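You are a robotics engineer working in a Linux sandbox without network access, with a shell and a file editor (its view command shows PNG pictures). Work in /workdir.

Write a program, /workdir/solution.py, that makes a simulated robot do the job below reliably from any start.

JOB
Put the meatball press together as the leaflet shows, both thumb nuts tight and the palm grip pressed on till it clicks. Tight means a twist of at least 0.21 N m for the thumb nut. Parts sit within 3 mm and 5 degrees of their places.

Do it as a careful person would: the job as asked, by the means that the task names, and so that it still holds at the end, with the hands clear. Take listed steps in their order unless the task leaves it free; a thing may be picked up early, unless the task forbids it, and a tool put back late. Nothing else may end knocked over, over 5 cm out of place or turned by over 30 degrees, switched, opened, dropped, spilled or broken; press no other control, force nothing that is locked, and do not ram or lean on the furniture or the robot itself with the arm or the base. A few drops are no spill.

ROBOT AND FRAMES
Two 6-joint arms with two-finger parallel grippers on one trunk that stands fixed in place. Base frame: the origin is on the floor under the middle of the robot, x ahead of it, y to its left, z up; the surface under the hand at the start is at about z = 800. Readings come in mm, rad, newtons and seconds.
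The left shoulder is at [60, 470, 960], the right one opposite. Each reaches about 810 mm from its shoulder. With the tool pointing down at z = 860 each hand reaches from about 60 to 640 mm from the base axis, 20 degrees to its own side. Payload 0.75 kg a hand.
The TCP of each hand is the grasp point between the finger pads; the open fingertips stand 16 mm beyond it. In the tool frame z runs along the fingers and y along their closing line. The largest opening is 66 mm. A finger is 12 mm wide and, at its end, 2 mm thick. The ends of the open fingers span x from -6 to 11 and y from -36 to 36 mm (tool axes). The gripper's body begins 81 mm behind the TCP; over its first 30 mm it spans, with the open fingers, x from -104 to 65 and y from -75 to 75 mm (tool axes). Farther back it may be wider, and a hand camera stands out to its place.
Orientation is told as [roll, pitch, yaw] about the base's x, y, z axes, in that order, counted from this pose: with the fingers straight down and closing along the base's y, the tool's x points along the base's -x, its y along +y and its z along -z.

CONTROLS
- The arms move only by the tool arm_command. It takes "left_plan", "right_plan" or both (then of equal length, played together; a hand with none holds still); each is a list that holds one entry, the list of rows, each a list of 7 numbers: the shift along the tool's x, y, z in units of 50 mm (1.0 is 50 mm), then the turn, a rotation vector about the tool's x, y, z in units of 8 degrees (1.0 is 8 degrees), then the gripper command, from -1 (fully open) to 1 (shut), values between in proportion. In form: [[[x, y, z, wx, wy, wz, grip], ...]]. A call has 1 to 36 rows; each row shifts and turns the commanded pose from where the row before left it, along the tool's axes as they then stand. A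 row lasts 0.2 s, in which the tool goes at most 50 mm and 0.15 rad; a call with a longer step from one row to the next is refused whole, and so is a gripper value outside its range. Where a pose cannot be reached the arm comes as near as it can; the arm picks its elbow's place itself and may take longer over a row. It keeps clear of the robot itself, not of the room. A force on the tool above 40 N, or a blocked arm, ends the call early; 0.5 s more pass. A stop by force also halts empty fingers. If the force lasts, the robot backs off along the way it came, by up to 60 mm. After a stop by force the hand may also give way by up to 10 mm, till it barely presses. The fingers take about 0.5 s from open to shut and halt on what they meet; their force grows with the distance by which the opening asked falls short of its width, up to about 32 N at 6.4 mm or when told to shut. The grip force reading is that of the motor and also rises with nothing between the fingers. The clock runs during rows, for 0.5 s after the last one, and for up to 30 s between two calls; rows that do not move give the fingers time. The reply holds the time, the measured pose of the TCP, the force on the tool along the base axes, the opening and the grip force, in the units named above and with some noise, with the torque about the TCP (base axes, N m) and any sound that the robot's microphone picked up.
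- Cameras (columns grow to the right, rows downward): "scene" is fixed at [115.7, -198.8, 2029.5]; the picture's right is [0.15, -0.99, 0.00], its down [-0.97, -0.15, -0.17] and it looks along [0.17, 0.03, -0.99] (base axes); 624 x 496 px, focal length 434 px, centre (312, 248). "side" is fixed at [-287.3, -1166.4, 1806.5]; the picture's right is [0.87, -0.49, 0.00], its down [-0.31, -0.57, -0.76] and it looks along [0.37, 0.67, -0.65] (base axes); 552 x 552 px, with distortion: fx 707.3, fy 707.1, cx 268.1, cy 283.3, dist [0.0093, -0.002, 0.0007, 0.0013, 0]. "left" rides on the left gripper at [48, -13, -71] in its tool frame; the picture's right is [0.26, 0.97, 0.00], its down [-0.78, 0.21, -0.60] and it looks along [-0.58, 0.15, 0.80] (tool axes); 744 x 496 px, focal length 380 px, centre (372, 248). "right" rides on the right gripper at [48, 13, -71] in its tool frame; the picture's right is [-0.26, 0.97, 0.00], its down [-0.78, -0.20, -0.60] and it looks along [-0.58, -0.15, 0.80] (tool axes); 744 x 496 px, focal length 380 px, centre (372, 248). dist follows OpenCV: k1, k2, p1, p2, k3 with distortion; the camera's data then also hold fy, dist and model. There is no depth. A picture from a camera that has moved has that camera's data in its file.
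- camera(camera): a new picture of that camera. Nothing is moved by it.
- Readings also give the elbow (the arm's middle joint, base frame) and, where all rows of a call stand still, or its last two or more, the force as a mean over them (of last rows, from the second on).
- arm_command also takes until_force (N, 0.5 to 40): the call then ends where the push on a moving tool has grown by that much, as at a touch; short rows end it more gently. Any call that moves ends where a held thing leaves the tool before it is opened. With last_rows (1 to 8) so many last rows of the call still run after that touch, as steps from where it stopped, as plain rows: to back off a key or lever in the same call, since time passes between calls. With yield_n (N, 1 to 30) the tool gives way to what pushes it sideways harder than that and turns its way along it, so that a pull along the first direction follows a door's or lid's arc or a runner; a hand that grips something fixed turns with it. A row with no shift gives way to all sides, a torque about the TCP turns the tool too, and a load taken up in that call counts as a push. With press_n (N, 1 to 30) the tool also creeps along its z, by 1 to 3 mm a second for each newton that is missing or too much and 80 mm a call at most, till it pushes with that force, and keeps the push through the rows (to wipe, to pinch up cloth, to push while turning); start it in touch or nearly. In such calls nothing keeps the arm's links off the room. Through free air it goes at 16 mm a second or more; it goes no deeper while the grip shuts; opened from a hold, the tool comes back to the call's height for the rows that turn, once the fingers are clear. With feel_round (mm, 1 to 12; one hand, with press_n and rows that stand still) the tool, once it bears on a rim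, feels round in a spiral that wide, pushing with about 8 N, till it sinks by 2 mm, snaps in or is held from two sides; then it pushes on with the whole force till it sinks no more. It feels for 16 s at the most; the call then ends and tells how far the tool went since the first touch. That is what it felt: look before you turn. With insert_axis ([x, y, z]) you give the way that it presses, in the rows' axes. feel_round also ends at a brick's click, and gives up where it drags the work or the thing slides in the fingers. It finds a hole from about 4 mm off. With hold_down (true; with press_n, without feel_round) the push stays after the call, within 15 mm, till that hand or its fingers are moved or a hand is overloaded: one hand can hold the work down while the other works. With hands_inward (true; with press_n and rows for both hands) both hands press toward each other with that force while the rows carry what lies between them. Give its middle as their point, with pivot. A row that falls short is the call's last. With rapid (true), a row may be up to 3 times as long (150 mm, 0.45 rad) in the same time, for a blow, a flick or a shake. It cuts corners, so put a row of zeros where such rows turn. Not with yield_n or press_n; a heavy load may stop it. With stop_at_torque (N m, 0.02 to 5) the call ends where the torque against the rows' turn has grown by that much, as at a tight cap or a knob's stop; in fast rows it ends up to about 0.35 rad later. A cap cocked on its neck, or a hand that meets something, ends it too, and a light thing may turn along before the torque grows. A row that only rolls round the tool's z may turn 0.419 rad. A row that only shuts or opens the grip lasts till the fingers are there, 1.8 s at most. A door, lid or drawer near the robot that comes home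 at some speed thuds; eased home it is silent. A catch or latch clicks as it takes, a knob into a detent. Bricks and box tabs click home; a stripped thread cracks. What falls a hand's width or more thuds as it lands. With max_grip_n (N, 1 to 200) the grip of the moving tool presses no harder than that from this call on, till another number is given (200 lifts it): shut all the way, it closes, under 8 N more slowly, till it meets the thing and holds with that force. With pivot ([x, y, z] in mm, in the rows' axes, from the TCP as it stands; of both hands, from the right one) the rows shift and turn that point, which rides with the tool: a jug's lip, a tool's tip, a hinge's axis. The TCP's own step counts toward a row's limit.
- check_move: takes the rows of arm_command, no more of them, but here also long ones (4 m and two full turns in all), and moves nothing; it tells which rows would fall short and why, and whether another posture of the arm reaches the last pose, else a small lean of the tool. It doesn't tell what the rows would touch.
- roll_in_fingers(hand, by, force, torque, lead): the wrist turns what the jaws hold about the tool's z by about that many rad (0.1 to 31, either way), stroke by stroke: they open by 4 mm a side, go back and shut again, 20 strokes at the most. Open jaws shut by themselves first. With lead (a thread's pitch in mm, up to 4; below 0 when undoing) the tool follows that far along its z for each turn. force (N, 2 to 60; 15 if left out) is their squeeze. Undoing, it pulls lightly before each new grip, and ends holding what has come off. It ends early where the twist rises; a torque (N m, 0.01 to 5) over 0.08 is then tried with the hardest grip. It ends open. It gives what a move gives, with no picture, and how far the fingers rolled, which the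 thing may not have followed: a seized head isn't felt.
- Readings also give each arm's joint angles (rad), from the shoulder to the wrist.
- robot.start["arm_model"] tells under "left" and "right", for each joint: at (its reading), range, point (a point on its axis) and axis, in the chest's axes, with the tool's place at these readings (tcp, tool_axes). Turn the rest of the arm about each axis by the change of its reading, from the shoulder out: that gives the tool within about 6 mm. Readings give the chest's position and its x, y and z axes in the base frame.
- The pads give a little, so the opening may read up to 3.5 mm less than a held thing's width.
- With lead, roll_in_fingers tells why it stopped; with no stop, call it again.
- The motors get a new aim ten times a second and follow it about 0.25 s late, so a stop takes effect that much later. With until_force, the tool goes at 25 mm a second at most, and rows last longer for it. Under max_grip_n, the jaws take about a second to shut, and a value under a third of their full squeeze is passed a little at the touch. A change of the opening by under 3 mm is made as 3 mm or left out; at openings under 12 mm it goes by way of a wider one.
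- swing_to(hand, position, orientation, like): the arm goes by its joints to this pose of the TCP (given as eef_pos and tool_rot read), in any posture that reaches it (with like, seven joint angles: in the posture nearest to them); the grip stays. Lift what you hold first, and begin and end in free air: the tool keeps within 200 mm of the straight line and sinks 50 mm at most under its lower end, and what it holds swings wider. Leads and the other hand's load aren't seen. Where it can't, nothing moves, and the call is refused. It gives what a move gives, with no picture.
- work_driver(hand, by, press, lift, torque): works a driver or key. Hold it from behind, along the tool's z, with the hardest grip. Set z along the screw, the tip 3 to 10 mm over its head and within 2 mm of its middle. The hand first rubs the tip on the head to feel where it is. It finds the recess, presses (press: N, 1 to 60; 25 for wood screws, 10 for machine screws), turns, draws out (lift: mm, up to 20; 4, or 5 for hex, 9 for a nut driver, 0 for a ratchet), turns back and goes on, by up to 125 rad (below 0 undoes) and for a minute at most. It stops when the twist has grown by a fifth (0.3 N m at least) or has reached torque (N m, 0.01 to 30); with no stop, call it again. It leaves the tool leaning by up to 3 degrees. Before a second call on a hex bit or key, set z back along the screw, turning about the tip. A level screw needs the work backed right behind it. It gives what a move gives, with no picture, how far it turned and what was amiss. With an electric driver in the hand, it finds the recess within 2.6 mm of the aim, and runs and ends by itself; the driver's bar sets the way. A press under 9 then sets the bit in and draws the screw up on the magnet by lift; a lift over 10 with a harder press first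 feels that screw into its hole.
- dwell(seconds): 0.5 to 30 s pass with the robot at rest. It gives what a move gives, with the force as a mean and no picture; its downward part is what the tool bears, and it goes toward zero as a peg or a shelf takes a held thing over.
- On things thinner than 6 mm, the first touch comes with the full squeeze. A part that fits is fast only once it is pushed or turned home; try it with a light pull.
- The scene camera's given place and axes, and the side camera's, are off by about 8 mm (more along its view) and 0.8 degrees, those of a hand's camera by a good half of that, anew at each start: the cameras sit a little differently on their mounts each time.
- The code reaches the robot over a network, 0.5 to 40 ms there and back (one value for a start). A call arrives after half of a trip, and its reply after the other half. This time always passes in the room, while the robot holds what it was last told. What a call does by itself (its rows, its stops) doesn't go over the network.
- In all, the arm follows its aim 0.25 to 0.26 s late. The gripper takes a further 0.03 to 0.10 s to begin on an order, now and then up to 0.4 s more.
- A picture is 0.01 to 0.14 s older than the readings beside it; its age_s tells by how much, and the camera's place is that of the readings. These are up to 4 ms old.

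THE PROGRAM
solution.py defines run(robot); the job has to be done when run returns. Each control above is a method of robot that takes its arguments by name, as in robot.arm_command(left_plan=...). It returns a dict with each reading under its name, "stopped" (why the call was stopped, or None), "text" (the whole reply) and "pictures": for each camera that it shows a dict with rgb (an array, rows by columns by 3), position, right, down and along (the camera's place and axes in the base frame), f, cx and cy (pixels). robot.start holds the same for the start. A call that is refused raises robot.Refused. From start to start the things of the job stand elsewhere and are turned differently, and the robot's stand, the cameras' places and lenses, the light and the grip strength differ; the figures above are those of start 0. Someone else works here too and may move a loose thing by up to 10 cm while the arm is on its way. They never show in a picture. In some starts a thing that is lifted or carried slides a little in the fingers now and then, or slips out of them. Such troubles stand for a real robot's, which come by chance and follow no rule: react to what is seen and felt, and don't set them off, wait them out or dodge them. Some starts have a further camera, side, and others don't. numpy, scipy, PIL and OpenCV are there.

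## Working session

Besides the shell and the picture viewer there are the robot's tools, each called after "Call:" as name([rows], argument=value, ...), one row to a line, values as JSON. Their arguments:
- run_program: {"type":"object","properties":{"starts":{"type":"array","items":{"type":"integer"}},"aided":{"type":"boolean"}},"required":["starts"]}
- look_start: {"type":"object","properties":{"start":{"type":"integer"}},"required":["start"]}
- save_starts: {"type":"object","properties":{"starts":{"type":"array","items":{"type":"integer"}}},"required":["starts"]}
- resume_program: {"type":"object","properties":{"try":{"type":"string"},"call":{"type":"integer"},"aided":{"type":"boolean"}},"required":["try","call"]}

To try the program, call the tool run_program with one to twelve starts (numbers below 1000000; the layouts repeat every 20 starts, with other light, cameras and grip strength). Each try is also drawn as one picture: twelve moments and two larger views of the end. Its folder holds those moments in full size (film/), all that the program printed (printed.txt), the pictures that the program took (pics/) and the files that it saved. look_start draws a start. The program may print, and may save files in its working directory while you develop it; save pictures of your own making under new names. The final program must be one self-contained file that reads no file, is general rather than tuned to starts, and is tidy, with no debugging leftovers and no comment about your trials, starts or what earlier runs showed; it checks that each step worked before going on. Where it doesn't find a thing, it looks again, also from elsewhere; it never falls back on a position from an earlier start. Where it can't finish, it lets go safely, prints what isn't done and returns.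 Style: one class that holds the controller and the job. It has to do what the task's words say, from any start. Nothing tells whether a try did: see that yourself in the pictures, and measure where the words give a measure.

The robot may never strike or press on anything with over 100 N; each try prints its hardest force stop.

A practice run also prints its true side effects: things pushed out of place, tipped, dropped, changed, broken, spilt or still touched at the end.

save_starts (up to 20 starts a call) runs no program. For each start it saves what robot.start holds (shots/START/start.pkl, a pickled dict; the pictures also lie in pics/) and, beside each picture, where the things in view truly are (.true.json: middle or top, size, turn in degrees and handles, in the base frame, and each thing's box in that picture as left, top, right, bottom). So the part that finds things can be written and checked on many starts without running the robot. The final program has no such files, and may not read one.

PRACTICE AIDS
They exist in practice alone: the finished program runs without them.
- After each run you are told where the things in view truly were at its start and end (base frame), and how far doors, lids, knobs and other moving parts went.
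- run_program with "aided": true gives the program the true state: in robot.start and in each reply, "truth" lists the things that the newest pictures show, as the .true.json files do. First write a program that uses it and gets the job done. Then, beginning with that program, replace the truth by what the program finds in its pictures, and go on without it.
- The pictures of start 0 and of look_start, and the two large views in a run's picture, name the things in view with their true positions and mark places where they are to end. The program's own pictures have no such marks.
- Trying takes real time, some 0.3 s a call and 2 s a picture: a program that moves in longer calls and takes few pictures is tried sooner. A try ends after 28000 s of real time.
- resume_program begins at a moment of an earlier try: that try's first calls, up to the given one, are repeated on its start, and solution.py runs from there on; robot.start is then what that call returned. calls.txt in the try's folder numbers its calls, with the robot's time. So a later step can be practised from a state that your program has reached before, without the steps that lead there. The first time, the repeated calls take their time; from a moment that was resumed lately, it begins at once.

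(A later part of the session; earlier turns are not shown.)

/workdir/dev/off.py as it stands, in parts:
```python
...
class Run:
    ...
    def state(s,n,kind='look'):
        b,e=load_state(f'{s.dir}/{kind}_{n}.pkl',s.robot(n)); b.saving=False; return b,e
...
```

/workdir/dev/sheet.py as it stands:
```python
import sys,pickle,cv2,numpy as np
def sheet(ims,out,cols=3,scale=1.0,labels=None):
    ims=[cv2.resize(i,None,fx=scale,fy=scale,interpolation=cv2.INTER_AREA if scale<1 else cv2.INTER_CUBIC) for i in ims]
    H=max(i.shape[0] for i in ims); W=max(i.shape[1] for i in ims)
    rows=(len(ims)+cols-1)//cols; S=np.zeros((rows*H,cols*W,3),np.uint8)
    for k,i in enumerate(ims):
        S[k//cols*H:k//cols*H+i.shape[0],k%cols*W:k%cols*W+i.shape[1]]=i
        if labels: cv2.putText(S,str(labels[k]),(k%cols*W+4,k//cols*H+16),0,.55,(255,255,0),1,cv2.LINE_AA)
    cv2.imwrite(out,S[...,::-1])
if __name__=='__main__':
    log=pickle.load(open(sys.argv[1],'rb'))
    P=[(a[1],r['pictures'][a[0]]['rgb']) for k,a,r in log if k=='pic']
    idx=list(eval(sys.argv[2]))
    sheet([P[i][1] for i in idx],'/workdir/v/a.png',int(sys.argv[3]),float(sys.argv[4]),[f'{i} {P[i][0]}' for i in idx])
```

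```bash
cd /workdir/dev; cat src/50_handling.py src/60_nuts.py src/70_job.py src/99_tail.py
```

```text
    # ------------------------------------------------------------ taking a part

    def holds(self, hand, sort):
        return abs(self.width(hand) - sort.width + 1) < min(4.5, .6 * sort.width)

    def confirm_hold(self, plan):
        if not self.holds(plan.hand, plan.part.kind):
            self.forget(plan.part)
            raise self.Trouble(f'the {plan.part.kind.name} is not in the fingers')

    def take(self, plan):
        """Grips a part."""
        hand, part, sort = plan.hand, plan.part, plan.part.kind
        part.pose = plan.origin
        self.park(OTHER[hand])
        self.travel(hand, self.reach(hand, backed(onto(part.pose, plan.grip), APPROACH)), min(sort.width + 14, FULL_OPENING))
        self.loosen([part], [1, 1, .2, .003, .003, .01])
        self.look(hand, part)
        self.misses.append((sort, part.pose[0]))
        if not part.fit.good:
            self.forget(part)
            raise self.Trouble(f'the {sort.name} is not where it was')
        self.settle(hand, backed(onto(part.pose, plan.grip), APPROACH), across=2.5, along=2.5)
        self.slide(hand, onto(part.pose, plan.grip), 8)
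        self.look(hand, part)
        self.settle(hand, onto(part.pose, plan.grip), across=1, along=1)
        self.grip(hand, 0, 4)
        self.arm[hand].goal, plan.origin = self.joints(hand), part.pose
        position, axes = onto(inverse(self.tool_pose(hand)), part.pose)
        position[1] = sort.offset - axes[1, 2] * sort.grip_at
        self.reset(part, (position, axes), [1.5, .7, 1.5, .02, .04, .02], about=PAD)
        part.hand, self.arm[hand].held = hand, part
        self.confirm_hold(plan)
        self.misses.pop()

    def inspect(self, plan, hands):
        """Measures, through these hands' cameras, how a part lies in the fingers and how it stands to the press."""
        self.confirm_hold(plan)
        self.loosen([plan.part], [.6, .15, .6, .005, .02, .005], PAD)
        for hand in hands:
            self.look(hand, plan.part)

    # ------------------------------------------------------------ fitting it

    def height(self, part):
        return self.pose_of(part)[0][2] - self.base.pose[0][2]

    def aim(self, plan, height):
        """The tool's pose with the held part upright at this height, in line with the thing that guides it."""
        point = onto(plan.guide.pose, (np.array([0, plan.seat.y, height - self.height(plan.guide)]), np.eye(3)))[0]
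        return onto((point, self.base.pose[1] @ spin(2, plan.yaw)), inverse(plan.part.pose))

    def allow_for_touch(self):
        """The press stands loose and its parts have play, so each touch may shift them."""
        fitted = [part for part in self.parts if part.seat]
        self.loosen([self.base] + fitted, [1.2, 1.2, 0, 0, 0, .012])
        for part in fitted:
            self.loosen([part], [.3, .3, .1, .004, .004, 0 if part.kind.round else .004])

    def bring(self, plan):
        """Carries a part to above its seat, unless it is there, and takes the other hand's camera to where it sees that from the side."""
        hand, seat, part = plan.hand, plan.seat, plan.part
        plan.guide, plan.watchers = self.guide(seat.gates[0][0]), [hand]
        if self.over(self.pose_of(part), seat):
            plan.yaw = self.yaw_on_base(part)
        else:
            self.slide(hand, raised(self.tool_pose(hand), 45), 8)
            self.inspect(plan, [hand])
            yaws = np.radians(np.arange(0, 360, 10 if part.kind.round else 180))
            costs = self.rate_placings(hand, part, seat, onto((np.zeros(3), spin(2, yaws)), inverse(part.pose)))
            if np.isinf(costs.min()):
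                raise self.Trouble(f'the {part.kind.name} cannot be fitted as it lies in the fingers')
            plan.yaw = yaws[costs.argmin()]
            self.travel(hand, self.reach(hand, self.aim(plan, seat.z + seat.drop + 14)))
        stages = [self.reach(hand, self.aim(plan, seat.z + rise)) for rise in np.linspace(seat.drop + 14, 0, 3)]
        target = self.seat_pose(seat)[0] + UP * (.35 * seat.drop + 8)
        across = bearing_of(self.tool_pose(hand)[1][:, 2]) + SIDE[hand] * np.pi / 2
        natural = bearing_of(target - SHOULDER[OTHER[hand]])
        angles = self.viewpoint(OTHER[hand], target, 190 + .4 * seat.drop, 25, natural + .5 * wrap(across - natural, np.pi), 0, [self.base], stages)
        if angles is not None:
            self.travel(OTHER[hand], angles, FULL_OPENING)
            plan.watchers = [OTHER[hand], hand]
        self.inspect(plan, plan.watchers)

    def yaw_on_base(self, part):
        """How a part is turned on the base; for one that spans the posts, the nearest way that it fits."""
        yaw = bearing_of(self.pose_of(part)[1][:, 0] @ self.base.pose[1])
        return yaw if part.kind.round else yaw - wrap(yaw, np.pi)

    def line_up(self, plan, height):
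        """Brings a held part over its guide, by sight."""
        ends = [0] if plan.part.kind.round else POSTS
        for _ in range(3):
            points = [onto(plan.part.pose, (np.array([0, y, 0]), np.eye(3)))[0] for y in ends]
            miss = self.miss(plan.hand, self.aim(plan, height), points)
            self.settle(plan.hand, self.aim(plan, height), points, .5 + .2 * (len(ends) - 1), 1)
            if (miss < [1.5, 12]).all():
                return
            self.inspect(plan, plan.watchers)

    def wiggle(self, plan, start, end, radius):
        """Lowers a held part from one height to another: straight, or in three circles of this radius."""
        rows = np.arange(1, 27 if radius else 10)
        circles = spin(2, rows * 2 * np.pi / 8)[..., 0] * radius * np.minimum(np.minimum(rows, rows[-1] - rows) / 3, 1)[:, None]
        position, axes = self.aim(plan, start)
        positions = position + circles + np.minimum(rows / (rows[-1] - 1), 1)[:, None] * (self.aim(plan, end)[0] - position)
        self.follow(plan.hand, self.reach(plan.hand, (positions, np.broadcast_to(axes, (len(rows), 3, 3)))), touching=True)
        self.allow_for_touch()
        self.confirm_hold(plan)

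    def relax(self, hand):
        """Takes the load off whatever the tool touches."""
        self.slide(hand, raised(self.tool_pose(hand), .5), touching=True)

    def thread(self, plan, entry):
        """Gets a held part onto or into its guide, which begins at this height."""
        enough = max(entry - 4, plan.seat.z + 2.5)
        for _ in range(4):
            self.line_up(plan, entry + 4)
            for above, below, radius in ((4, 8, 0), (2, 9, 2), (2, 10, 3.5)):
                self.wiggle(plan, entry + above, max(entry - below, plan.seat.z - 5), radius)
                if self.height(plan.part) < enough:
                    break
            else:
                self.slide(plan.hand, raised(self.tool_pose(plan.hand), max(entry + 6 - self.height(plan.part), 2)), 5)
            self.inspect(plan, plan.watchers)
            if self.height(plan.part) < enough:
                return
        raise self.Trouble(f'the {plan.part.kind.name} does not go on')

    def lower(self, plan):
        """Takes a held part all the way down to its seat; the ring, whose inside has no room for a finger, only to where it drops on."""
        seat, part = plan.seat, plan.part
        if part.kind is RING:
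            for rise in (4, 0):
                self.line_up(plan, seat.z + rise)
                self.inspect(plan, plan.watchers)
            return self.line_up(plan, seat.z)
        for sort, entry in seat.gates:
            plan.guide = self.guide(sort)
            if self.height(part) > entry + 20:
                self.slide(plan.hand, self.aim(plan, entry + 7), 5)
                self.inspect(plan, plan.watchers)
            if self.height(part) > entry - 4:
                self.thread(plan, entry)
        if self.height(part) > seat.z + 1.5:
            self.slide(plan.hand, self.aim(plan, seat.z - 4), 7, touching=True)
            self.allow_for_touch()
            self.confirm_hold(plan)
        for radius in (1.2, 2.5):
            if self.height(part) > seat.z + 2.5:
                self.wiggle(plan, self.height(part), max(self.height(part) - 12, seat.z - 5), radius)
        if self.height(part) > seat.z + 2.5:
            self.inspect(plan, plan.watchers)
        if self.height(part) > seat.z + 2.5:
            raise self.Trouble(f'the {part.kind.name} sticks above its seat')

    def let_go(self, hand, pose, spreads):
        """Opens the fingers round a part, which then has about this pose, and draws the hand back."""
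        part = self.arm[hand].held
        self.relax(hand)
        self.grip(hand, min(part.kind.width + 9, FULL_OPENING), 3)
        self.arm[hand].held = part.hand = None
        self.reset(part, pose, spreads, self.base)
        self.back_off(hand)

    def release(self, plan):
        """Leaves a part on its seat, and looks whether it has stayed there."""
        part, seat = plan.part, plan.seat
        pose = self.seat_pose(seat)[0] - UP * seat.sinks, self.base.pose[1] @ spin(2, plan.yaw)
        self.let_go(plan.hand, pose, [.8, .8, .7, .01, .01, .008])
        part.seat = seat
        self.allow_for_touch()
        support = count = 0
        for hand in plan.watchers:
            self.look(hand, part)
            support, count = support + part.fit.support, count + part.fit.count
        if support < .13 * (count - 30):
            self.forget(part)
            raise self.Trouble(f'the {part.kind.name} has not stayed on its seat')
        if not self.sits(part.pose, seat) and part.kind is not PALM_GRIP:
            part.seat = None
            raise self.Trouble(f'the {part.kind.name} is not down on its seat')
        seat.part = part

    def put_back(self, plan):
        """Returns a held part to where it was taken from."""
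        hand, part, seat = plan.hand, plan.part, plan.seat
        if not self.over(plan.origin, seat):
            if self.over(self.pose_of(part), seat):
                self.slide(hand, raised(self.tool_pose(hand), max(seat.z + seat.drop + 14 - self.height(part), 0)), 6)
            self.park(OTHER[hand])
            self.travel(hand, self.reach(hand, raised(onto(plan.origin, inverse(part.pose)), 35)))
            self.inspect(plan, [hand])
            self.slide(hand, raised(onto(plan.origin, inverse(part.pose)), -2), 5, touching=True)
        self.let_go(hand, self.pose_of(part), [2, 2, 1, .02, .02, .03])

    def back_off(self, hand):
        """Draws an open hand away from what is between its fingers: backwards, or else more upwards."""
        position, axes = self.tool_pose(hand)
        options = []
        for back, rise in ((45, 3), (40, 15), (30, 30), (15, 40), (25, 3), (0, 45), (0, 20)):
            way = UP * rise - axes[:, 2] * back
            angles = self.readings_for(hand, position + np.outer([.2, .4, .7, 1], way), np.broadcast_to(axes, (4, 3, 3)))
            gaps = self.clearance(hand, angles, self.width(hand))
            options.append((min(gaps.min(), 1) + min(gaps[-1], 6) / 6 - len(options) / 4, way))
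        self.slide(hand, (position + max(options, key=lambda option: option[0])[1], axes), 8)

    def press_home(self, plan):
        """Pushes the held palm grip down, ever harder, till it clicks."""
        self.relax(plan.hand)
        place = self.arm[plan.hand].goal
        for push in np.arange(8, 44, 3):
            moved = self.follow(plan.hand, [place] * 3, touching=True, push=push)
            clicked = any(word in self.reply['text'].partition('heard:')[2] for word in ('snap', 'click'))
            if clicked or not moved:
                break
        self.follow(plan.hand, [self.joints(plan.hand)] * 4, touching=True)
        if not clicked:
            raise self.Trouble('the palm grip does not click')

    # ------------------------------------------------------------ tightening the nuts

    def on_nut(self, nut, height, headings, tilt):
        """Tool poses that grip a nut, at this height on its post, from these headings."""
        headings = np.asarray(headings, float)
        grips = self.grip_poses(NUT, headings, np.full(headings.shape, tilt), np.zeros(headings.shape))
        return onto(self.base.pose, (grips[0] + [0, nut.seat.y, 0] + np.multiply.outer(height, UP), grips[1]))

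    def choose_strokes(self, nut):
        """The hand, the tilt and the headings for the longest and easiest strokes on a nut."""
        headings, best = np.radians(np.arange(180, -181, -6)), Record(cost=np.inf)
        for hand, tilt in product(HANDS, np.radians([28, 35, 45])):
            stages = [(*backed(self.on_nut(nut, height, headings, tilt), back), 42) for height, back in ((NUT_HOME, 0), (nut.seat.z, 20))]
            costs = self.rate_poses(hand, stages, [nut])
            for steps in (5, 4, 3, 2):
                windows = np.lib.stride_tricks.sliding_window_view(costs, 4 * steps + 1)
                cost = windows.mean(1) + .5 * windows.max(1) + 12 / steps + ((np.degrees(tilt) - NUT.tilt) / 12)**2
                if cost.min() < best.cost:
                    best = Record(cost=cost.min(), hand=hand, tilt=tilt, headings=headings[cost.argmin():][:4 * steps + 1:4], free=[])
        if np.isinf(best.cost):
            raise self.Trouble('no hand can turn the thumb nut')
        return best

    def swing(self, nut, start, end):
        """Turns the hand round a nut from one heading to another, and tells the twist (N m) that then works against tightening."""
        strokes = nut.strokes
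        share = np.r_[eased(int(1 + abs(end - start) / .1)), 1]
        self.follow(strokes.hand, self.reach(strokes.hand, self.on_nut(nut, strokes.height, start + share * (end - start), strokes.tilt)), touching=True)
        lever = (self.tool_pose(strokes.hand)[0] - self.seat_pose(nut.seat)[0]) / 1000
        return self.reply[strokes.hand + '_moment'][2] + np.cross(lever, self.reply[strokes.hand + '_force'])[2]

    def stroke(self, nut):
        """Grips a nut, turns it on and lets go. Tells whether it is tight."""
        strokes, hand = nut.strokes, nut.strokes.hand
        self.settle(hand, self.on_nut(nut, strokes.height, strokes.headings[0], strokes.tilt), across=.8, along=1)
        self.grip(hand, 0, 4)
        if not self.holds(hand, NUT):
            raise self.Trouble('the fingers missed the thumb nut')
        heading, twists, rise = strokes.headings[0], [], 0.
        while heading > strokes.headings[-1] + .01 and rise < NUT_TWIST:
            wanted = heading - .08 if rise > .1 or strokes.snug else strokes.headings[strokes.headings < heading - .01][0]
            twists.append(self.swing(nut, heading, wanted))
            heading = wanted
            if len(strokes.free) > 1:
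                rise = twists[-1] - np.interp(-heading, -strokes.headings[1:], np.median(strokes.free, 0))
        strokes.snug = rise > .1
        if len(twists) == len(strokes.headings) - 1 and not strokes.snug:
            strokes.free.append(twists)
        strokes.height = max(strokes.height - THREAD_PITCH * (strokes.headings[0] - heading) / (2 * np.pi), NUT_HOME + .3)
        self.grip(hand, 42)
        if rise < NUT_TWIST:
            self.swing(nut, heading, strokes.headings[0])
        self.arm[hand].goal = self.joints(hand)
        return rise >= NUT_TWIST

    def tighten(self, nut):
        """Runs a nut down its post, stroke by stroke, till it is tight."""
        if not hasattr(nut, 'strokes'):
            nut.strokes = self.choose_strokes(nut)
            nut.strokes.height, nut.strokes.snug = nut.seat.z, False
        strokes, hand = nut.strokes, nut.strokes.hand
        self.park(OTHER[hand])
        first = self.on_nut(nut, strokes.height, strokes.headings[0], strokes.tilt)
        self.travel(hand, self.reach(hand, backed(first, 40)), 42)
        self.look(hand, nut)
        self.slide(hand, self.on_nut(nut, strokes.height, strokes.headings[0], strokes.tilt))
        for count in range(int(60 / np.ptp(strokes.headings))):
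            if count % 5 == 0:
                self.look(hand, nut)
            tight = self.stroke(nut)
            self.allow_for_touch()
            self.reset(nut, raised(self.seat_pose(nut.seat), strokes.height - nut.seat.z), [.4, .4, .7, .01, .01, 0], self.base)
            if tight:
                return self.back_off(hand)
        raise self.Trouble('a thumb nut does not get tight')

    # ------------------------------------------------------------ the job

    def fit_part(self):
        """Fits a loose part to one of the seats that are due."""
        if self.unknown_parts():
            self.search()
        seats = self.seats_due()
        parts = [part for part in self.parts if part.kind is seats[0].kind and not part.seat]
        for part, seat in product(parts, seats):
            if self.sits(part.pose, seat) and part.kind is not PALM_GRIP:
                part.seat, seat.part = seat, part
                return
            if self.over(part.pose, seat):
                parts, seats = [part], [seat]
        self.plan = self.choose_grip(parts, seats, [1])
        if self.plan.cost > 15:
            self.plan = self.choose_grip(parts, seats, [1, .65, .4])
        if np.isinf(self.plan.cost):
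            self.forget(parts[0])
            raise self.Trouble(f'there is no way to grip the {seats[0].kind.name}')
        self.take(self.plan)
        self.bring(self.plan)
        self.lower(self.plan)
        if seats[0].kind is PALM_GRIP:
            self.press_home(self.plan)
        self.release(self.plan)

    def recover(self):
        """Frees the hands after a step that went wrong."""
        for hand in HANDS:
            part = self.arm[hand].held
            if part and self.holds(hand, part.kind):
                self.put_back(self.plan)
                continue
            if part:
                self.forget(part)
            if self.clearance(hand, self.joints(hand)[None], self.width(hand))[0] < 5:
                self.grip(hand, min(self.width(hand) + 10, FULL_OPENING))
                self.back_off(hand)

    def attempt(self, action, *arguments):
        """Does a step, and does it anew where it goes wrong."""
        for count in range(ATTEMPTS):
            try:
                if count:
                    self.recover()
                return action(*arguments)
            except self.Trouble as trouble:
                print('Trouble:', trouble)
        raise self.Trouble(f'a step went wrong {ATTEMPTS} times')

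    def assemble(self):
        """Goes through the leaflet's steps."""
        for step in self.steps:
            while not all(seat.part for seat in step):
                self.attempt(self.fit_part)
            if step[0].kind is NUT and not self.tight:
                for seat in step + step[:1]:
                    self.attempt(self.tighten, seat.part)
                self.tight = True

    def withdraw(self):
        """Sets down what a hand still holds, and takes both hands away."""
        self.recover()
        for hand in HANDS:
            self.park(hand)

    def finish(self):
        self.assemble()
        self.withdraw()

    def work(self):
        self.survey()
        self.finish()

def run(robot):
    PressAssembler(robot).work()
```

```bash
cd /workdir/dev; cat dev.py off.py ed.py tr.py calls.py t_det.py; ls; ls ../runs
```

```text
import pickle,time,sys,traceback,os
from press import *
import press
np.set_printoptions(precision=1,suppress=True,linewidth=200)
KINDS={'catch cup':CUP,'short spacer':SHORT_SPACER,'cradle plate':CRADLE,'brass die':DIE,'seal ring':RING,'press barrel':BARREL,'press plunger':PLUNGER,'long spacer':LONG_SPACER,'bridge bar':BRIDGE,'thumb nut':NUT,'palm grip':PALM_GRIP}
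def _kinds(): return {k:v for k,v in vars(press).items() if isinstance(v,Record) and hasattr(v,'shape') and hasattr(v,'mass')}
class _P(pickle.Pickler):
    def persistent_id(s,o):
        if isinstance(o,Record) and hasattr(o,'mass'):
            for k,v in _kinds().items():
                if v is o: return k
class _U(pickle.Unpickler):
    def persistent_load(s,k): return _kinds()[k]
def f1(v): return '('+','.join(f'{x:.1f}' for x in v).replace('-0.0','0').replace('.0','')+')'
class Tap:
    def __init__(s,robot,n=0): s.r=robot; s.start=robot.start; s.Refused=robot.Refused; s.n=n; s.log=[]; s.truth=robot.start.get('truth',[]); s.last=None
    def __getattr__(s,k):
        def f(**a):
            s.n+=1; r=getattr(s.r,k)(**a)
            if k=='camera': s.last=r
            s.log.append((s.n,k,a,{**r,'pictures':{c:{x:y for x,y in p.items() if x!='rgb'} for c,p in r.get('pictures',{}).items()}}))
            if r.get('truth'): s.truth=r['truth']
            if r.get('stopped'): print(f'  #{s.n} STOPPED',r['stopped'])
            if 'heard' in r.get('text',''): print(f'  #{s.n} HEARD',r['text'].partition('heard:')[2][:60].split('\n')[0])
            return r
        return f
class Dev(PressAssembler):
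    saving=True
    def save(s,name,**extra):
        if s.saving:
            with open(name,'wb') as f: _P(f).dump(({k:v for k,v in s.__dict__.items() if k!='robot'},extra))
    def error(s,item):
        T=s.robot.truth; b=[t for t in T if t['name']=='press base']
        if b: s.tb=b[0]
        c=[t for t in T if KINDS.get(t['name']) is item.kind]
        if not c or not hasattr(s,'tb'): return ''
        P,R=s.pose_of(item); mine=(P+R[:,2]*item.kind.height/2-s.base.pose[0])@s.base.pose[1]
        rel=[(np.array(t['centre'])-[*s.tb['centre'][:2],809])@spin(2,np.radians(s.tb['yaw']+90)) for t in c]
        i=np.argmin([np.linalg.norm(r-mine) for r in rel])
        return f'at{f1(mine)} e{f1(mine-rel[i])} t{np.degrees(np.arccos(min(R[2,2],1))):.0f}/{c[i]["tilt"]}'
    def look(s,hand,*wanted):
        n=s.robot.n+1; s.save(f'look_{n}.pkl',hand=hand,wanted=wanted); t0=time.time()
        v=super().look(hand,*wanted)
        q=lambda f:f'{f.quality*100:.0f}/{f.support:.0f}/s{f.surprise:.0f}'+('' if f.good else '!') if f.count else '-'
        bad=[f'{p.kind.name}:{q(p.fit)}' for p in s.parts if hasattr(p,'fit') and p.fit.count>25 and not p.fit.good and not any(p is w for w in wanted) and getattr(p.fit,'told',0)==0]
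        for p in s.parts:
            if hasattr(p,'fit'): p.fit.told=1
        print(f'  #{n} {hand[0]} B{q(s.base.fit)}',*[f'{q(w.fit)} {s.error(w)}' for w in wanted],*bad,flush=True)
        return v
    def view_from(s,hand):
        v=super().view_from(hand); v.n=s.robot.n; return v
    def state(s,h,tag):
        r=s.reply; print(f'  #{s.robot.n} {tag} F{f1(r[h+"_force"])} w{r[h+"_grip_width"]}',flush=True)
    def wiggle(s,plan,start,end,radius):
        super().wiggle(plan,start,end,radius); s.state(plan.hand,f'wiggle {radius} to {end:.0f}: {s.height(plan.part):.1f}')
    def release(s,plan):
        s.state(plan.hand,f'release at {s.height(plan.part):.1f}'); super().release(plan)
    def take(s,plan):
        z=plan.grip[1][:,2]; style=np.degrees([bearing_of(z),np.arccos(-z[2]),np.pi*(plan.grip[1][2,0]>1e-6)])
        print(f'== {plan.part.kind.name} {plan.hand} {f1(style)} y{plan.seat.y:.0f} cost {plan.cost:.1f} #{s.robot.n} t{s.reply["time"]:.0f} real {time.time()-T0:.0f}',flush=True); super().take(plan)
    def fit_part(s):
        s.save(f'state_{s.robot.n}.pkl'); super().fit_part()
    def tighten(s,nut):
        s.save(f'state_{s.robot.n}.pkl'); print(f'== tighten y{nut.seat.y} #{s.robot.n} real {time.time()-T0:.0f}'); super().tighten(nut); print('   ',nut.strokes.hand,np.degrees(nut.strokes.tilt),np.degrees(nut.strokes.headings))
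    def swing(s,nut,a,b):
        t=super().swing(nut,a,b)
        if b<a: s.tw.append(t)
        return t
    def stroke(s,nut):
        s.tw=[]; r=super().stroke(nut); c=[t for t in s.robot.truth if t['name']=='thumb nut' and abs(t['centre'][1]-nut.pose[0][1])<30]
        print(f'    #{s.robot.n}',' '.join(f'{t*100:.0f}' for t in s.tw),*[(t['foot_top_z'][0]-809,t['yaw']) for t in c],f'{nut.strokes.height:.1f}',flush=True); return r
    def candidates(s,*a):
        f=super().candidates(*a); FITS.extend(f); return f
    def find(s,views,*a):
        s.save(f'find_{s.robot.n}.pkl',views=[Record(n=v.n,hand=v.hand,angles=v.angles,opening=v.opening,balls=v.balls) for v in views],a=a)
        n=len(s.parts); FITS.clear(); super().find(views,*a); t=s.robot.truth
        if n==0: s.robot.truth=s.robot.start.get('truth',[])
        for p in s.parts[n:]: print('  FOUND' if n else '  found',p.kind.name,max(f'{f.merit:.2f}' for f in FITS if f.pose is p.pose),s.error(p))
        s.robot.truth=t; print('  missing',[k.name for k in s.unknown_parts()],f'real {time.time()-T0:.0f}',flush=True)
FITS=[]
T0=time.time()
def load_state(path,robot,cls=Dev):
    d,extra=_U(open(path,'rb')).load(); b=cls.__new__(cls); b.__dict__.update(d); b.robot=robot; return b,Record(**extra)
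def guarded(f,n=0):
    def run(robot):
        t=Tap(robot,n); out=sys.stdout; sys.stdout=open('trace.txt','w',buffering=1)
        try: f(t)
        except Exception: traceback.print_exc(file=sys.stdout,limit=-3)
        print(f'end #{t.n} real {time.time()-T0:.0f}'); pickle.dump(t.log,open('log.pkl','wb')); sys.stdout=out
        for l in open('trace.txt'):
            if any(k in l for k in ('Trouble','Error','FOUND','end #')) and 'raise' not in l: print(l.strip()[:120])
    return run
run=guarded(lambda t:Dev(t).work())
def resumed(path,n):
    def f(t):
        b,_=load_state(f'/workdir/runs/{path}/state_{n}.pkl',t); b.reply=t.start; b.finish()
    return guarded(f,n)
"""offline replays of looks and finds of a run"""
from dev import *
import glob,json
from sheet import sheet
class Run:
    def __init__(s,name):
        s.dir=glob.glob(f'/workdir/runs/{name}*')[0]; s.log=pickle.load(open(s.dir+'/log.pkl','rb'))
        cams=[e for e in s.log if e[1]=='camera']; files=sorted((f for f in glob.glob(s.dir+'/pics/*.png') if not os.path.basename(f).startswith('000')),key=lambda f:int(os.path.basename(f).split('_')[0]))
        files=files[len(files)-len(cams):]
        s.cam={e[0]:(e,f) for e,f in zip(cams,files)}
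        assert all(f.endswith(e[2]['camera']+'.png') for e,f in s.cam.values()),'picture order'
        s.looks=sorted(int(f.split('_')[-1][:-4]) for f in glob.glob(s.dir+'/look_*.pkl'))
    def reply(s,n):
        e,f=s.cam[n]; h=e[2]['camera']; return {**e[3],'pictures':{h:{**e[3]['pictures'][h],'rgb':cv2.imread(f)[...,::-1].copy()}}}
    def rgb(s,n): return cv2.imread(s.cam[n][1])[...,::-1].copy()
    def robot(s,n):
        T=[e[3]['truth'] for e in s.log if e[0]<=n and e[3].get('truth')]
        r=Record(n=n-1,truth=T[-1] if T else [],start={'truth':T[0] if T else []})
        def camera(camera): r.n+=1; return s.reply(n)
        r.camera=camera; return r
    def state(s,n,kind='look'):
        b,e=load_state(f'{s.dir}/{kind}_{n}.pkl',s.robot(n)); b.saving=False; return b,e
    def look(s,n):
        b,e=s.state(n); v=b.look(e.hand,*e.wanted); v.rgb=s.rgb(n); return b,e,v
    def find(s,n):
        b,e=s.state(n,'find'); views=[]
        for o in e.views:
            v=prepare(s.reply(o.n)['pictures'][o.hand]); v.__dict__.update(vars(o)); v.rgb=s.rgb(o.n); b.cover_fingers(v); v.eye=b.eye_pose(v.hand,v.angles); views.append(v)
        return b,e,views
def draw(view,fits,scale=1):
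    im=cv2.resize((255*(view.rgb/255.)**.75).astype(np.uint8),None,fx=scale,fy=scale,interpolation=cv2.INTER_CUBIC)
    c,_=cv2.findContours(cv2.resize(view.free.astype(np.uint8),im.shape[1::-1],interpolation=0),cv2.RETR_LIST,cv2.CHAIN_APPROX_NONE); cv2.drawContours(im,c,-1,(120,0,120),1)
    for f in fits:
        if hasattr(f,'edges'):
            for u,w in zip(f.edges.pixels,f.shares):
                cv2.circle(im,tuple((((u+.5)*scale-.5)*16).astype(int)),14,((0,255,0) if w>.2 else (255,0,255)) if getattr(f,'good',1) else ((255,128,0) if w>.2 else (255,0,0)),-1,cv2.LINE_AA,4)
    return im
if __name__=='__main__':
    # off.py RUN looks [crop px] [cols]
    R=Run(sys.argv[1]); ims=[]; ns=list(eval(sys.argv[2])); crop=int(sys.argv[3]) if len(sys.argv)>3 else 0
    for n in ns:
        b,e,v=R.look(n); fits=[i.fit for i in [b.base,b.board]+b.parts if hasattr(i,'fit') and (any(i is w for w in (*e.wanted,b.base,b.board)) or not i.hand and np.linalg.norm(i.pose[0]-v.eye[0])<330)]
        if crop:
            k=500/crop; im=draw(v,fits,k); w=e.wanted[0]; P,Q=b.pose_of(w); c=project(v,P+Q[:,2]*w.kind.height/2)*k
            ims.append(cv2.getRectSubPix(im,(500,500),tuple(map(float,c))))
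        else: ims.append(draw(v,fits))
    sheet(ims,'/workdir/v/a.png',int(sys.argv[4]) if len(sys.argv)>4 else (3 if crop else 2),1,ns)
def sub(p,a,b,n=1):
    p='/workdir/dev/src/'+[f for f in __import__('os').listdir('/workdir/dev/src') if f.startswith(p)][0] if p[0].isdigit() else p
    t=open(p).read(); assert a in t,(p,a); open(p,'w').write(t.replace(a,b) if n==0 else t.replace(a,b,n))
def redo(p,name,new):
    """replace a whole def"""
    import re,os
    p='/workdir/dev/src/'+[f for f in os.listdir('/workdir/dev/src') if f.startswith(p)][0]
    L=open(p).read().split('\n'); i=[k for k,l in enumerate(L) if l.lstrip().startswith(f'def {name}(')][0]; ind=len(L[i])-len(L[i].lstrip()); j=i+1
    while j<len(L) and (not L[j].strip() or len(L[j])-len(L[j].lstrip())>ind): j+=1
    while not L[j-1].strip(): j-=1
    open(p,'w').write('\n'.join(L[:i]+(new.strip('\n').split('\n') if new else [])+L[j+(not new):]))
import sys,re,glob,os
d=glob.glob(f'/workdir/runs/{sys.argv[1]}*')[0]; f=d+'/trace.txt' if os.path.exists(d+'/trace.txt') else d+'/printed.txt'
a,b=int(sys.argv[2]),int(sys.argv[3]); n=0
for l in open(f):
    m=re.search(r'#(\d+)',l); n=int(m.group(1)) if m else n
    if a<=n<=b: print(l.rstrip()[:170])
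from off import *
R=Run(sys.argv[1]); a,b=int(sys.argv[2]),int(sys.argv[3])
for n,k,arg,r in R.log:
    if a<=n<=b and k!='camera':
        h='left' if 'left_plan' in arg else 'right'; rows=np.array(arg[h+'_plan'][0])
        print(n,h[0],len(rows),f'{r["time"]:.1f}','p',f1(r[h+'_eef_pos']),'F',f1(r[h+'_force']),'M',r[h+'_moment'],'w',r[h+'_grip_width'],r[h+'_grip_force'],'sum',f1(rows[:,:3].sum(0)*50),'STOP' if r['stopped'] else '')
from replay import *
for run in sys.argv[1:]:
    t0=time.time(); b,views,c,log=survey(run); t1=time.time(); F_=[]; oc=b.candidates; b.candidates=lambda *a:(lambda f:(F_.extend(f),f)[1])(oc(*a)); b.find(views,.2); miss=b.unknown_parts(); b.last_fits=F_; T=[t for t in log[0][2]['truth'] if t['name'] in KINDS]
    print(run,f'{t1-t0:.1f}s {time.time()-t1:.1f}s','dy %.1f'%(b.base.pose[0]-b.board.pose[0])[1],'missing',[m.name for m in miss])
    loc=lambda k,pose:(centre(k,pose)-b.base.pose[0])@b.base.pose[1]+[*c,809]
    out=[]
    for k in {k.name:k for k in ALL}.values():
        tr=[t for t in T if KINDS[t['name']] is k]; F=[f for f in b.last_fits if f.kind is k]; s=k.name[:2]+k.name.split()[-1][:2]
        for t in tr:
            f=min(F,key=lambda f:np.linalg.norm(loc(k,f.pose)-t['centre']),default=None); d=loc(k,f.pose)-t['centre'] if f else np.full(3,99)
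            tilt=np.degrees(np.arccos(f.pose[1][2,2])) if f else 0
            s+=f' {f.merit*100:.0f}'+(f'(e{np.linalg.norm(d):.0f})' if np.linalg.norm(d)>3 else '') if np.linalg.norm(d)<12 else ' NONE'
        bad=[f.merit for f in F if all(np.linalg.norm(loc(k,f.pose)-t['centre'])>12 for t in tr)]
        out.append(s+f' x{max(bad,default=0)*100:.0f}')
    print('   ',' | '.join(out),flush=True)
__pycache__
an1.py
an2.py
an3.py
an4.py
ba.py
build.py
cal1.py
cal8.py
calls.py
dev.py
devbot.py
ed.py
exp_a.py
exp_b.py
exp_c.py
exp_cal.py
exp_fric.py
exp_n.py
exp_p.py
exp_q.py
exp_s.py
exp_servo.py
exp_servo2.py
ffit.py
fing.py
fing2.py
fz.py
grip1.py
kfit.py
kfit2.py
kin.py
leaf.py
lib.py
off.py
old
ov.py
pics.py
pr.py
press.py
prof.py
replay.py
room.py
sag.py
shape_fit.py
shapes.py
sheet.py
src
src_029
t1.out
t1.py
t2.out
t2.py
t_cal.py
t_cov.py
t_det.py
t_f.py
t_plan.py
t_prof.py
t_rect.py
top.py
tr.py
vis.py
z.py
002_start3
003_start8
004_start8
005_start8
006_start3
006_start8
007_start3
007_start8
008_start8
009_start8
010_start8
011_start8
012_start8
013_start8
014_start8
015_start8
016_start8
017_start8
018_start8
019_start8
020_start8
021_start8
022_start8
023_start8
024_start8
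025_start8
026_start8
027_start0
027_start1
027_start2
027_start3
027_start4
027_start5
027_start6
027_start7
027_start8
027_start9
028_start8
029_start0
029_start1
029_start3
029_start8
030_start0
030_start16
030_start19
030_start3
030_start5
030_start8
```

```bash
cd /workdir/dev; export OPENBLAS_NUM_THREADS=1; python3 tr.py 030_start16 230 300; python3 calls.py 030_start16 232 262
```

```text
  #232 l B46/82/s0 39/42/s2 at(-0.5,-0.9,94) e(-0.5,1.1,1) t0/0
  #233 r B36/24/s1 49/62/s3 at(-0.1,-1.7,93.8) e(-0.1,0.3,0.8) t0/0
== seal ring right (-70,35,0) y0 cost 7.5 #233 t373 real 705
  #236 r B- 62/58/s3 at(49.4,-235.5,10.3) e(-0.6,-0.5,0.3) t0/0
  #239 r B- 35/31/s11 at(47.1,-234.7,9.4) e(-2.9,0.3,-0.6) t0/0 barrel:6/5/s0!
  #250 r B- 38/22/s5 at(48.1,-239,51.7) e(0.1,-3,-0.3) t2/0 barrel:12/4/s4! thumb nut:20/22/s58!
  #254 l B40/57/s2 56/39/s7 at(-1.1,-1,133.4) e(0.9,0,-0.6) t1/1
  #255 r B40/33/s3 40/21/s3 at(-1.1,-0.5,133.7) e(0.9,0.5,-0.3) t1/1
  #258 l B41/55/s1 52/38/s0 at(-0.1,-1.8,113.5) e(0.9,0.2,-0.5) t0/1
  #259 r B42/26/s0 37/20/s3 at(-0.1,-1.7,113.4) e(0.9,0.3,-0.6) t1/1
  #260 l B40/53/s1 53/39/s0 at(-0.1,-1.8,113.5) e(0.9,0.2,-0.5) t1/1
  #261 r B41/26/s0 37/20/s3 at(-0.1,-1.8,113.3) e(0.9,0.2,-0.7) t1/1
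  #270 l B39/52/s1 49/33/s2 at(0.1,-1.4,113.3) e(0.1,0.6,0.3) t0/1
  #271 r B38/23/s1 37/20/s4 at(0.1,-1.4,113.2) e(0.1,0.6,0.2) t1/1
  #277 STOPPED stopped in row 2 (right hand): the force on the tool passed its limit at 40 N (the readings are from after the stop); the commanded pose is now the measure
Trouble: the right arm was stopped: stopped in row 2 (right hand): the force on the tool passed its limit at 40 N (the readings are from after the stop); the commanded po
  #282 r B- 47/25/s2 at(48.1,-235.3,40.4) e(-0.9,-0.3,0.4) t1/1
== seal ring right (70,30,180) y0 cost 7.6 #286 t455 real 852
  #288 r B- 88/59/s2 at(44.3,-236.8,10.5) e(-0.7,-0.8,0.5) t0/0 plunger:58/37/s78!
  #291 r B- 87/50/s0 at(44.3,-236.7,10.3) e(-0.7,-0.7,0.3) t0/0 plunger:9/5/s1!
  #296 r B- 85/39/s1 at(45.2,-236.1,54) e(-0.8,-1.1,0) t1/1 plunger:65/59/s72!
234 l 15 377.6 p (244.4,417.3,1152.6) F (0.9,-0.9,-3.9) M [-0.13, -0.22, -0.06] w 63.4 0.1 sum (124.8,23.1,-282.9) 
235 r 25 384.0 p (463.9,-152.5,880.1) F (-7.4,-9,0.8) M [0.14, -0.16, 0.13] w 19.8 0.0 sum (-71.4,-157.2,129.9) 
237 r 2 385.2 p (463.9,-153.4,872.5) F (-9.9,-9.7,0) M [0.26, -0.07, 0.12] w 19.8 0.0 sum (4.1,-0.5,5) 
238 r 8 387.4 p (477.1,-180,843.8) F (2.9,1.8,1.2) M [-0.3, 0.08, -0.11] w 19.8 0.0 sum (-2.1,-0.8,52.3) 
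240 r 3 388.8 p (468,-176.8,824.5) F (-6.9,-7.9,10.1) M [0.19, -0.09, 0.06] w 19.8 0.5 sum (12.6,-6.5,8.1) 
241 r 2 389.8 p (470.1,-174.6,827.4) F (-4.5,-5.2,-1.1) M [0.1, -0.16, 0.11] w 19.8 0.1 sum (-10.2,7.3,-14.6) 
242 r 2 390.7 p (468.3,-177.5,824.7) F (10.1,13.3,-2.7) M [-0.13, 0.21, -0.14] w 19.8 0.1 sum (-4.4,-2.1,1.3) 
243 r 2 391.6 p (469.4,-179.6,827.7) F (3.6,3.3,-5.5) M [0.26, -0.08, 0.11] w 19.8 0.1 sum (-4.6,3,-6.3) 
244 r 2 392.6 p (471.4,-177.6,831.7) F (1.2,2.4,-3.1) M [-0.17, 0.11, -0.08] w 19.8 0.1 sum (1.7,2.1,-3.8) 
245 r 2 393.5 p (471.3,-177.4,833.2) F (-1.4,-1.1,1.6) M [-0.07, -0.01, 0.05] w 19.8 0.1 sum (5.7,-5,11.7) 
246 r 2 394.5 p (469.7,-178.9,829.9) F (-1.4,-2.1,2.1) M [-0.1, 0.2, -0.11] w 19.8 0.1 sum (2.1,-1.8,4.8) 
247 r 2 395.5 p (471.8,-177.4,829) F (-3.3,-3.7,1.6) M [0.0, 0.1, -0.08] w 19.8 0.1 sum (0.5,3.2,-2.9) 
248 r 4 397.0 p (472.1,-177.1,829) F (-0.3,0.1,2.6) M [-0.14, 0.15, -0.17] w 5.0 32.7 sum (0,0,0) 
249 r 7 398.9 p (471.6,-178.3,870.1) F (1,1,-5.8) M [0.19, -0.18, 0.14] w 5.0 32.7 sum (-31.5,2.4,-48.3) 
251 r 36 408.1 p (343.1,20,1045) F (-4.1,-11.1,-2.7) M [-0.19, 0.02, -0.14] w 5.0 33.1 sum (138.7,172.5,-253) 
252 r 10 410.7 p (442.2,38.3,956.1) F (-1.7,-4.5,1.2) M [-0.18, 0.02, -0.05] w 5.0 33.3 sum (-38.9,10.7,128.5) 
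253 l 15 414.6 p (398,180,991.9) F (0.4,1,3) M [0.09, 0.14, -0.18] w 63.4 0.1 sum (-165.4,-27,257.4) 
256 r 4 416.5 p (443.2,37.5,934.3) F (1.9,5.8,9.2) M [-0.19, 0.2, -0.18] w 5.0 33.5 sum (14.5,-2.4,19.9) 
257 r 2 417.4 p (442.8,37.3,934.5) F (10.4,18.4,3.4) M [-0.17, 0.16, -0.14] w 5.0 33.0 sum (-8.6,0.3,-12.5) 
262 r 2 419.4 p (443.4,38.1,934.6) F (-1,-1.2,5.5) M [-0.22, 0.01, -0.08] w 5.0 32.9 sum (7.2,0.1,13.4) 
```

```bash
cd /workdir/dev; cat shape_fit.py replay.py build.py; grep -c . ../runs/030_start*/trace.txt; grep -h -E "found|FOUND|missing" ../runs/030_start0/trace.txt ../runs/030_start8/trace.txt
```

```text
from off import *
import io,contextlib
def gather(runs,sort,limit=30):
    out=[]
    for r in runs:
        R=Run(r)
        for n in R.looks:
            b,e=R.state(n)
            if e.wanted and e.wanted[0].kind is sort: out.append((R,n))
    out=out[::max(1,len(out)//limit)]; res=[]
    for R,n in out:
        with contextlib.redirect_stdout(io.StringIO()): b,e,v=R.look(n)
        w=e.wanted[0]; v.rgb=None; res.append((v,b.pose_of(w),b.blockers(w),n))
    return res
PR=np.diag([.8,.8,.8,.015,.015,.001])**2
def score(data,shape):
    k=kind('x',shape); rng=np.random.default_rng(0); s=c=0
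    for v,p,bl,n in data:
        f=align([v],partial(outline,k),p,PR,bl,rng); s+=f.support-.5*f.surprise; c+=f.count
    return s,c
def tune(data,make,p,steps,rounds=2):
    p=list(p); f=lambda p:(lambda s,c:s-.25*c)(*score(data,make(*p)))
    best=f(p); print('start',p,np.round(score(data,make(*p))))
    for r in range(rounds):
        for i in range(len(p)):
            for d in (steps/2**r,-steps/2**r):
                moved=False
                while True:
                    q=list(p); q[i]=round(q[i]+d,2); x=f(q)
                    if x<=best: break
                    p,best,moved=q,x,True
                if moved: break
        print(p,np.round(score(data,make(*p))),flush=True)
    return p
RUNS=['029_start1','029_start8','029_start3','029_start0']
import pickle,time,sys
from press import *
from sheet import sheet
np.set_printoptions(precision=2,suppress=True,linewidth=200,sign=' ')
KINDS={'catch cup':CUP,'short spacer':SHORT_SPACER,'cradle plate':CRADLE,'brass die':DIE,'seal ring':RING,'press barrel':BARREL,'press plunger':PLUNGER,'long spacer':LONG_SPACER,'bridge bar':BRIDGE,'thumb nut':NUT,'palm grip':PALM_GRIP}
def load(run): return pickle.load(open(f'/workdir/runs/{run}/log.pkl','rb'))
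def draw(rgb,view,fits,scale=1):
    im=cv2.resize((255*(rgb/255.)**.75).astype(np.uint8),None,fx=scale,fy=scale,interpolation=cv2.INTER_CUBIC)
    c,_=cv2.findContours(cv2.resize(view.free.astype(np.uint8),im.shape[1::-1],interpolation=0),cv2.RETR_LIST,cv2.CHAIN_APPROX_NONE); cv2.drawContours(im,c,-1,(120,0,120),1)
    for f in fits:
        if hasattr(f,'edges'):
            for u,w in zip(f.edges.pixels,f.shares):
                cv2.circle(im,tuple((((u+.5)*scale-.5)*16).astype(int)),16,((0,255,0) if w>.2 else (255,0,255)) if getattr(f,'good',1) else (255,128,0),-1,cv2.LINE_AA,4)
    return im
def survey(run,verbose=True,ims=None):
    log=load(run); fake=Record(start=log[0][2]); b=PressAssembler(fake); T=log[0][2]['truth']
    c=np.array([t for t in T if t['name']=='press base'][0]['centre'][:2]); rng=np.random.default_rng(1)
    e=rng.normal(0,12,2); yaw=spin(2,rng.normal(0,.012))
    b.board=b.new_thing(BOARD,(np.r_[c+e,800],yaw),[3,3,.05,1e-4,1e-4,.005]); b.base=b.new_thing(BASE,(np.r_[c+e+rng.normal(0,2,2),809],yaw),[3,3,.1,3e-4,3e-4,.02])
    b.loosen([b.board,b.base],[14,14,0,0,0,.014]); views=[]
    for k,a,r in log:
        if k=='arm_command': b.reply=r
        if k=='camera' and a['camera']!='scene' and len(views)<NV:
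            fake.camera=lambda camera:r; h=a['camera']; v=b.view_from(h); views.append(v); v.rgb=r['pictures'][h]['rgb']
    b.study(views)
    return b,views,c,log
NV=14
ALL=[CUP,SHORT_SPACER,SHORT_SPACER,CRADLE,DIE,RING,BARREL,PLUNGER,LONG_SPACER,LONG_SPACER,BRIDGE,NUT,NUT,PALM_GRIP]
def centre(k,pose): return pose[0]+pose[1][:,2]*k.height/2
import glob,sys
def build():
    t=''.join(open(f).read() for f in sorted(glob.glob('/workdir/dev/src/*.py')))
    open('/workdir/dev/press.py','w').write(t); return t
if __name__=='__main__':
    t=build()
    if len(sys.argv)>1 and sys.argv[1]=='final': open('/workdir/solution.py','w').write(t)
    elif len(sys.argv)>1: open('/workdir/solution.py','w').write(f"import sys\nsys.path.insert(0,'/workdir/dev')\nfrom {sys.argv[1]} import run\n")
../runs/030_start0/trace.txt:208
../runs/030_start16/trace.txt:316
../runs/030_start19/trace.txt:89
../runs/030_start3/trace.txt:321
../runs/030_start5/trace.txt:307
../runs/030_start8/trace.txt:226
  found short spacer 0.65 at(-65,359.3,26.1) e(0,1.3,0.1) t1/0
  found cradle plate 0.58 at(117.6,171.2,11.8) e(2.6,-0.8,-0.2) t9/9
  found bridge bar 0.56 at(-12.1,204.3,11.8) e(1.9,-0.7,-1.2) t0/0
  found short spacer 0.50 at(-90.8,251.8,26.7) e(0.2,1.8,0.7) t1/0
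  found seal ring 0.44 at(53.4,-234.6,8.7) e(3.4,0.4,-1.3) t0/0
  found plunger 0.41 at(-68.6,-161.1,52.4) e(1.4,0.9,-1.6) t0/0
  found palm grip 0.39 at(-9.2,-368.5,15.9) e(0.8,-2.5,-0.1) t0/0
  found catch cup 0.35 at(10.4,359.5,16.8) e(1.4,0.5,-1.2) t1/0
  found long spacer 0.33 at(-115.4,381.6,29.1) e(-0.4,0.6,-0.9) t0/0
  found barrel 0.29 at(60.4,-301.8,28.7) e(1.4,-1.8,-0.3) t0/0
  found long spacer 0.29 at(-83,206.1,39.2) e(1,0.1,0.2) t0/0
  found brass die 0.28 at(77.5,-125.7,14) e(1.5,0.3,1) t0/0
  found thumb nut 0.25 at(-29.6,-255.2,7.1) e(1.4,-1.2,0.1) t1/0
  missing ['thumb nut'] real 217
  FOUND thumb nut 0.36 at(-90.4,-87.2,12) e(-0.4,-0.2,5) t175/0
  missing [] real 254
  found short spacer 0.69 at(-55.9,356.6,25.3) e(0.1,0.6,-0.7) t1/0
  found cradle plate 0.62 at(63.2,205.2,15.7) e(1.2,0.2,0.7) t1/0
  found bridge bar 0.57 at(-12.6,204.7,12.2) e(1.4,-0.3,-0.8) t0/0
  found short spacer 0.52 at(-79.6,-21.2,26.4) e(1.4,0.8,0.4) t0/0
  found palm grip 0.52 at(-83.6,-279.2,15.2) e(0.4,-0.2,-0.8) t1/0
  found plunger 0.50 at(-21,-142.3,53.6) e(1,0.7,-0.4) t0/0
  found seal ring 0.47 at(51.9,-234.6,9.5) e(1.9,0.4,-0.5) t0/0
  found catch cup 0.43 at(51,346.3,17) e(1,0.3,-1) t0/0
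  found long spacer 0.34 at(-89.1,166.9,38.7) e(0.9,-0.1,-0.3) t0/0
  found long spacer 0.34 at(-80,118.6,38.8) e(1,-0.4,-0.2) t0/0
  found brass die 0.33 at(51.5,-149.5,13.7) e(1.5,0.5,0.7) t0/0
  found barrel 0.31 at(32.5,-343,28.7) e(0.5,-1,-0.3) t1/0
  found thumb nut 0.30 at(-29.3,-297.2,6.7) e(0.7,-0.2,-0.3) t1/0
  missing ['thumb nut'] real 226
  missing ['thumb nut'] real 265
  missing ['thumb nut'] real 314
  FOUND thumb nut 0.22 at(118.7,-233.8,4.8) e(1.7,0.2,3.8) t152/23
  missing [] real 386
```

```bash
cd /workdir/dev; export OPENBLAS_NUM_THREADS=1; cat > /tmp/a.py <<'E'
from off import *
R=Run('030_start16')
np.set_printoptions(precision=3)
for n,k,arg,r in R.log:
    if 235<=n<=249:
        print(n,k,r['time'],r['right_joint angles'],r['right_eef_pos'],r['right_tool_rot'])
        if n in (238,240): print(np.array(arg['right_plan'][0])*[50,50,50,8,8,8,1]); print(r['text'][:300])
b,e=R.state(239); print(b.arm['right'].goal,b.arm['right'].errors, b.arm['right'].friction)
E
python3 - <<'E'
import sys; sys.path.insert(0,'/workdir/dev'); exec(open('/tmp/a.py').read())
E
```

```text
235 arm_command 384.0 [0.846, 0.846, 0.0, 0.939, -0.48, 1.642, 2.126] [463.9, -152.5, 880.1] [0.005, -0.558, -1.246]Traceback (most recent call last):
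  File "<stdin>", line 1, in <module>
  File "<string>", line 6, in <module>
KeyError: 'time'
```

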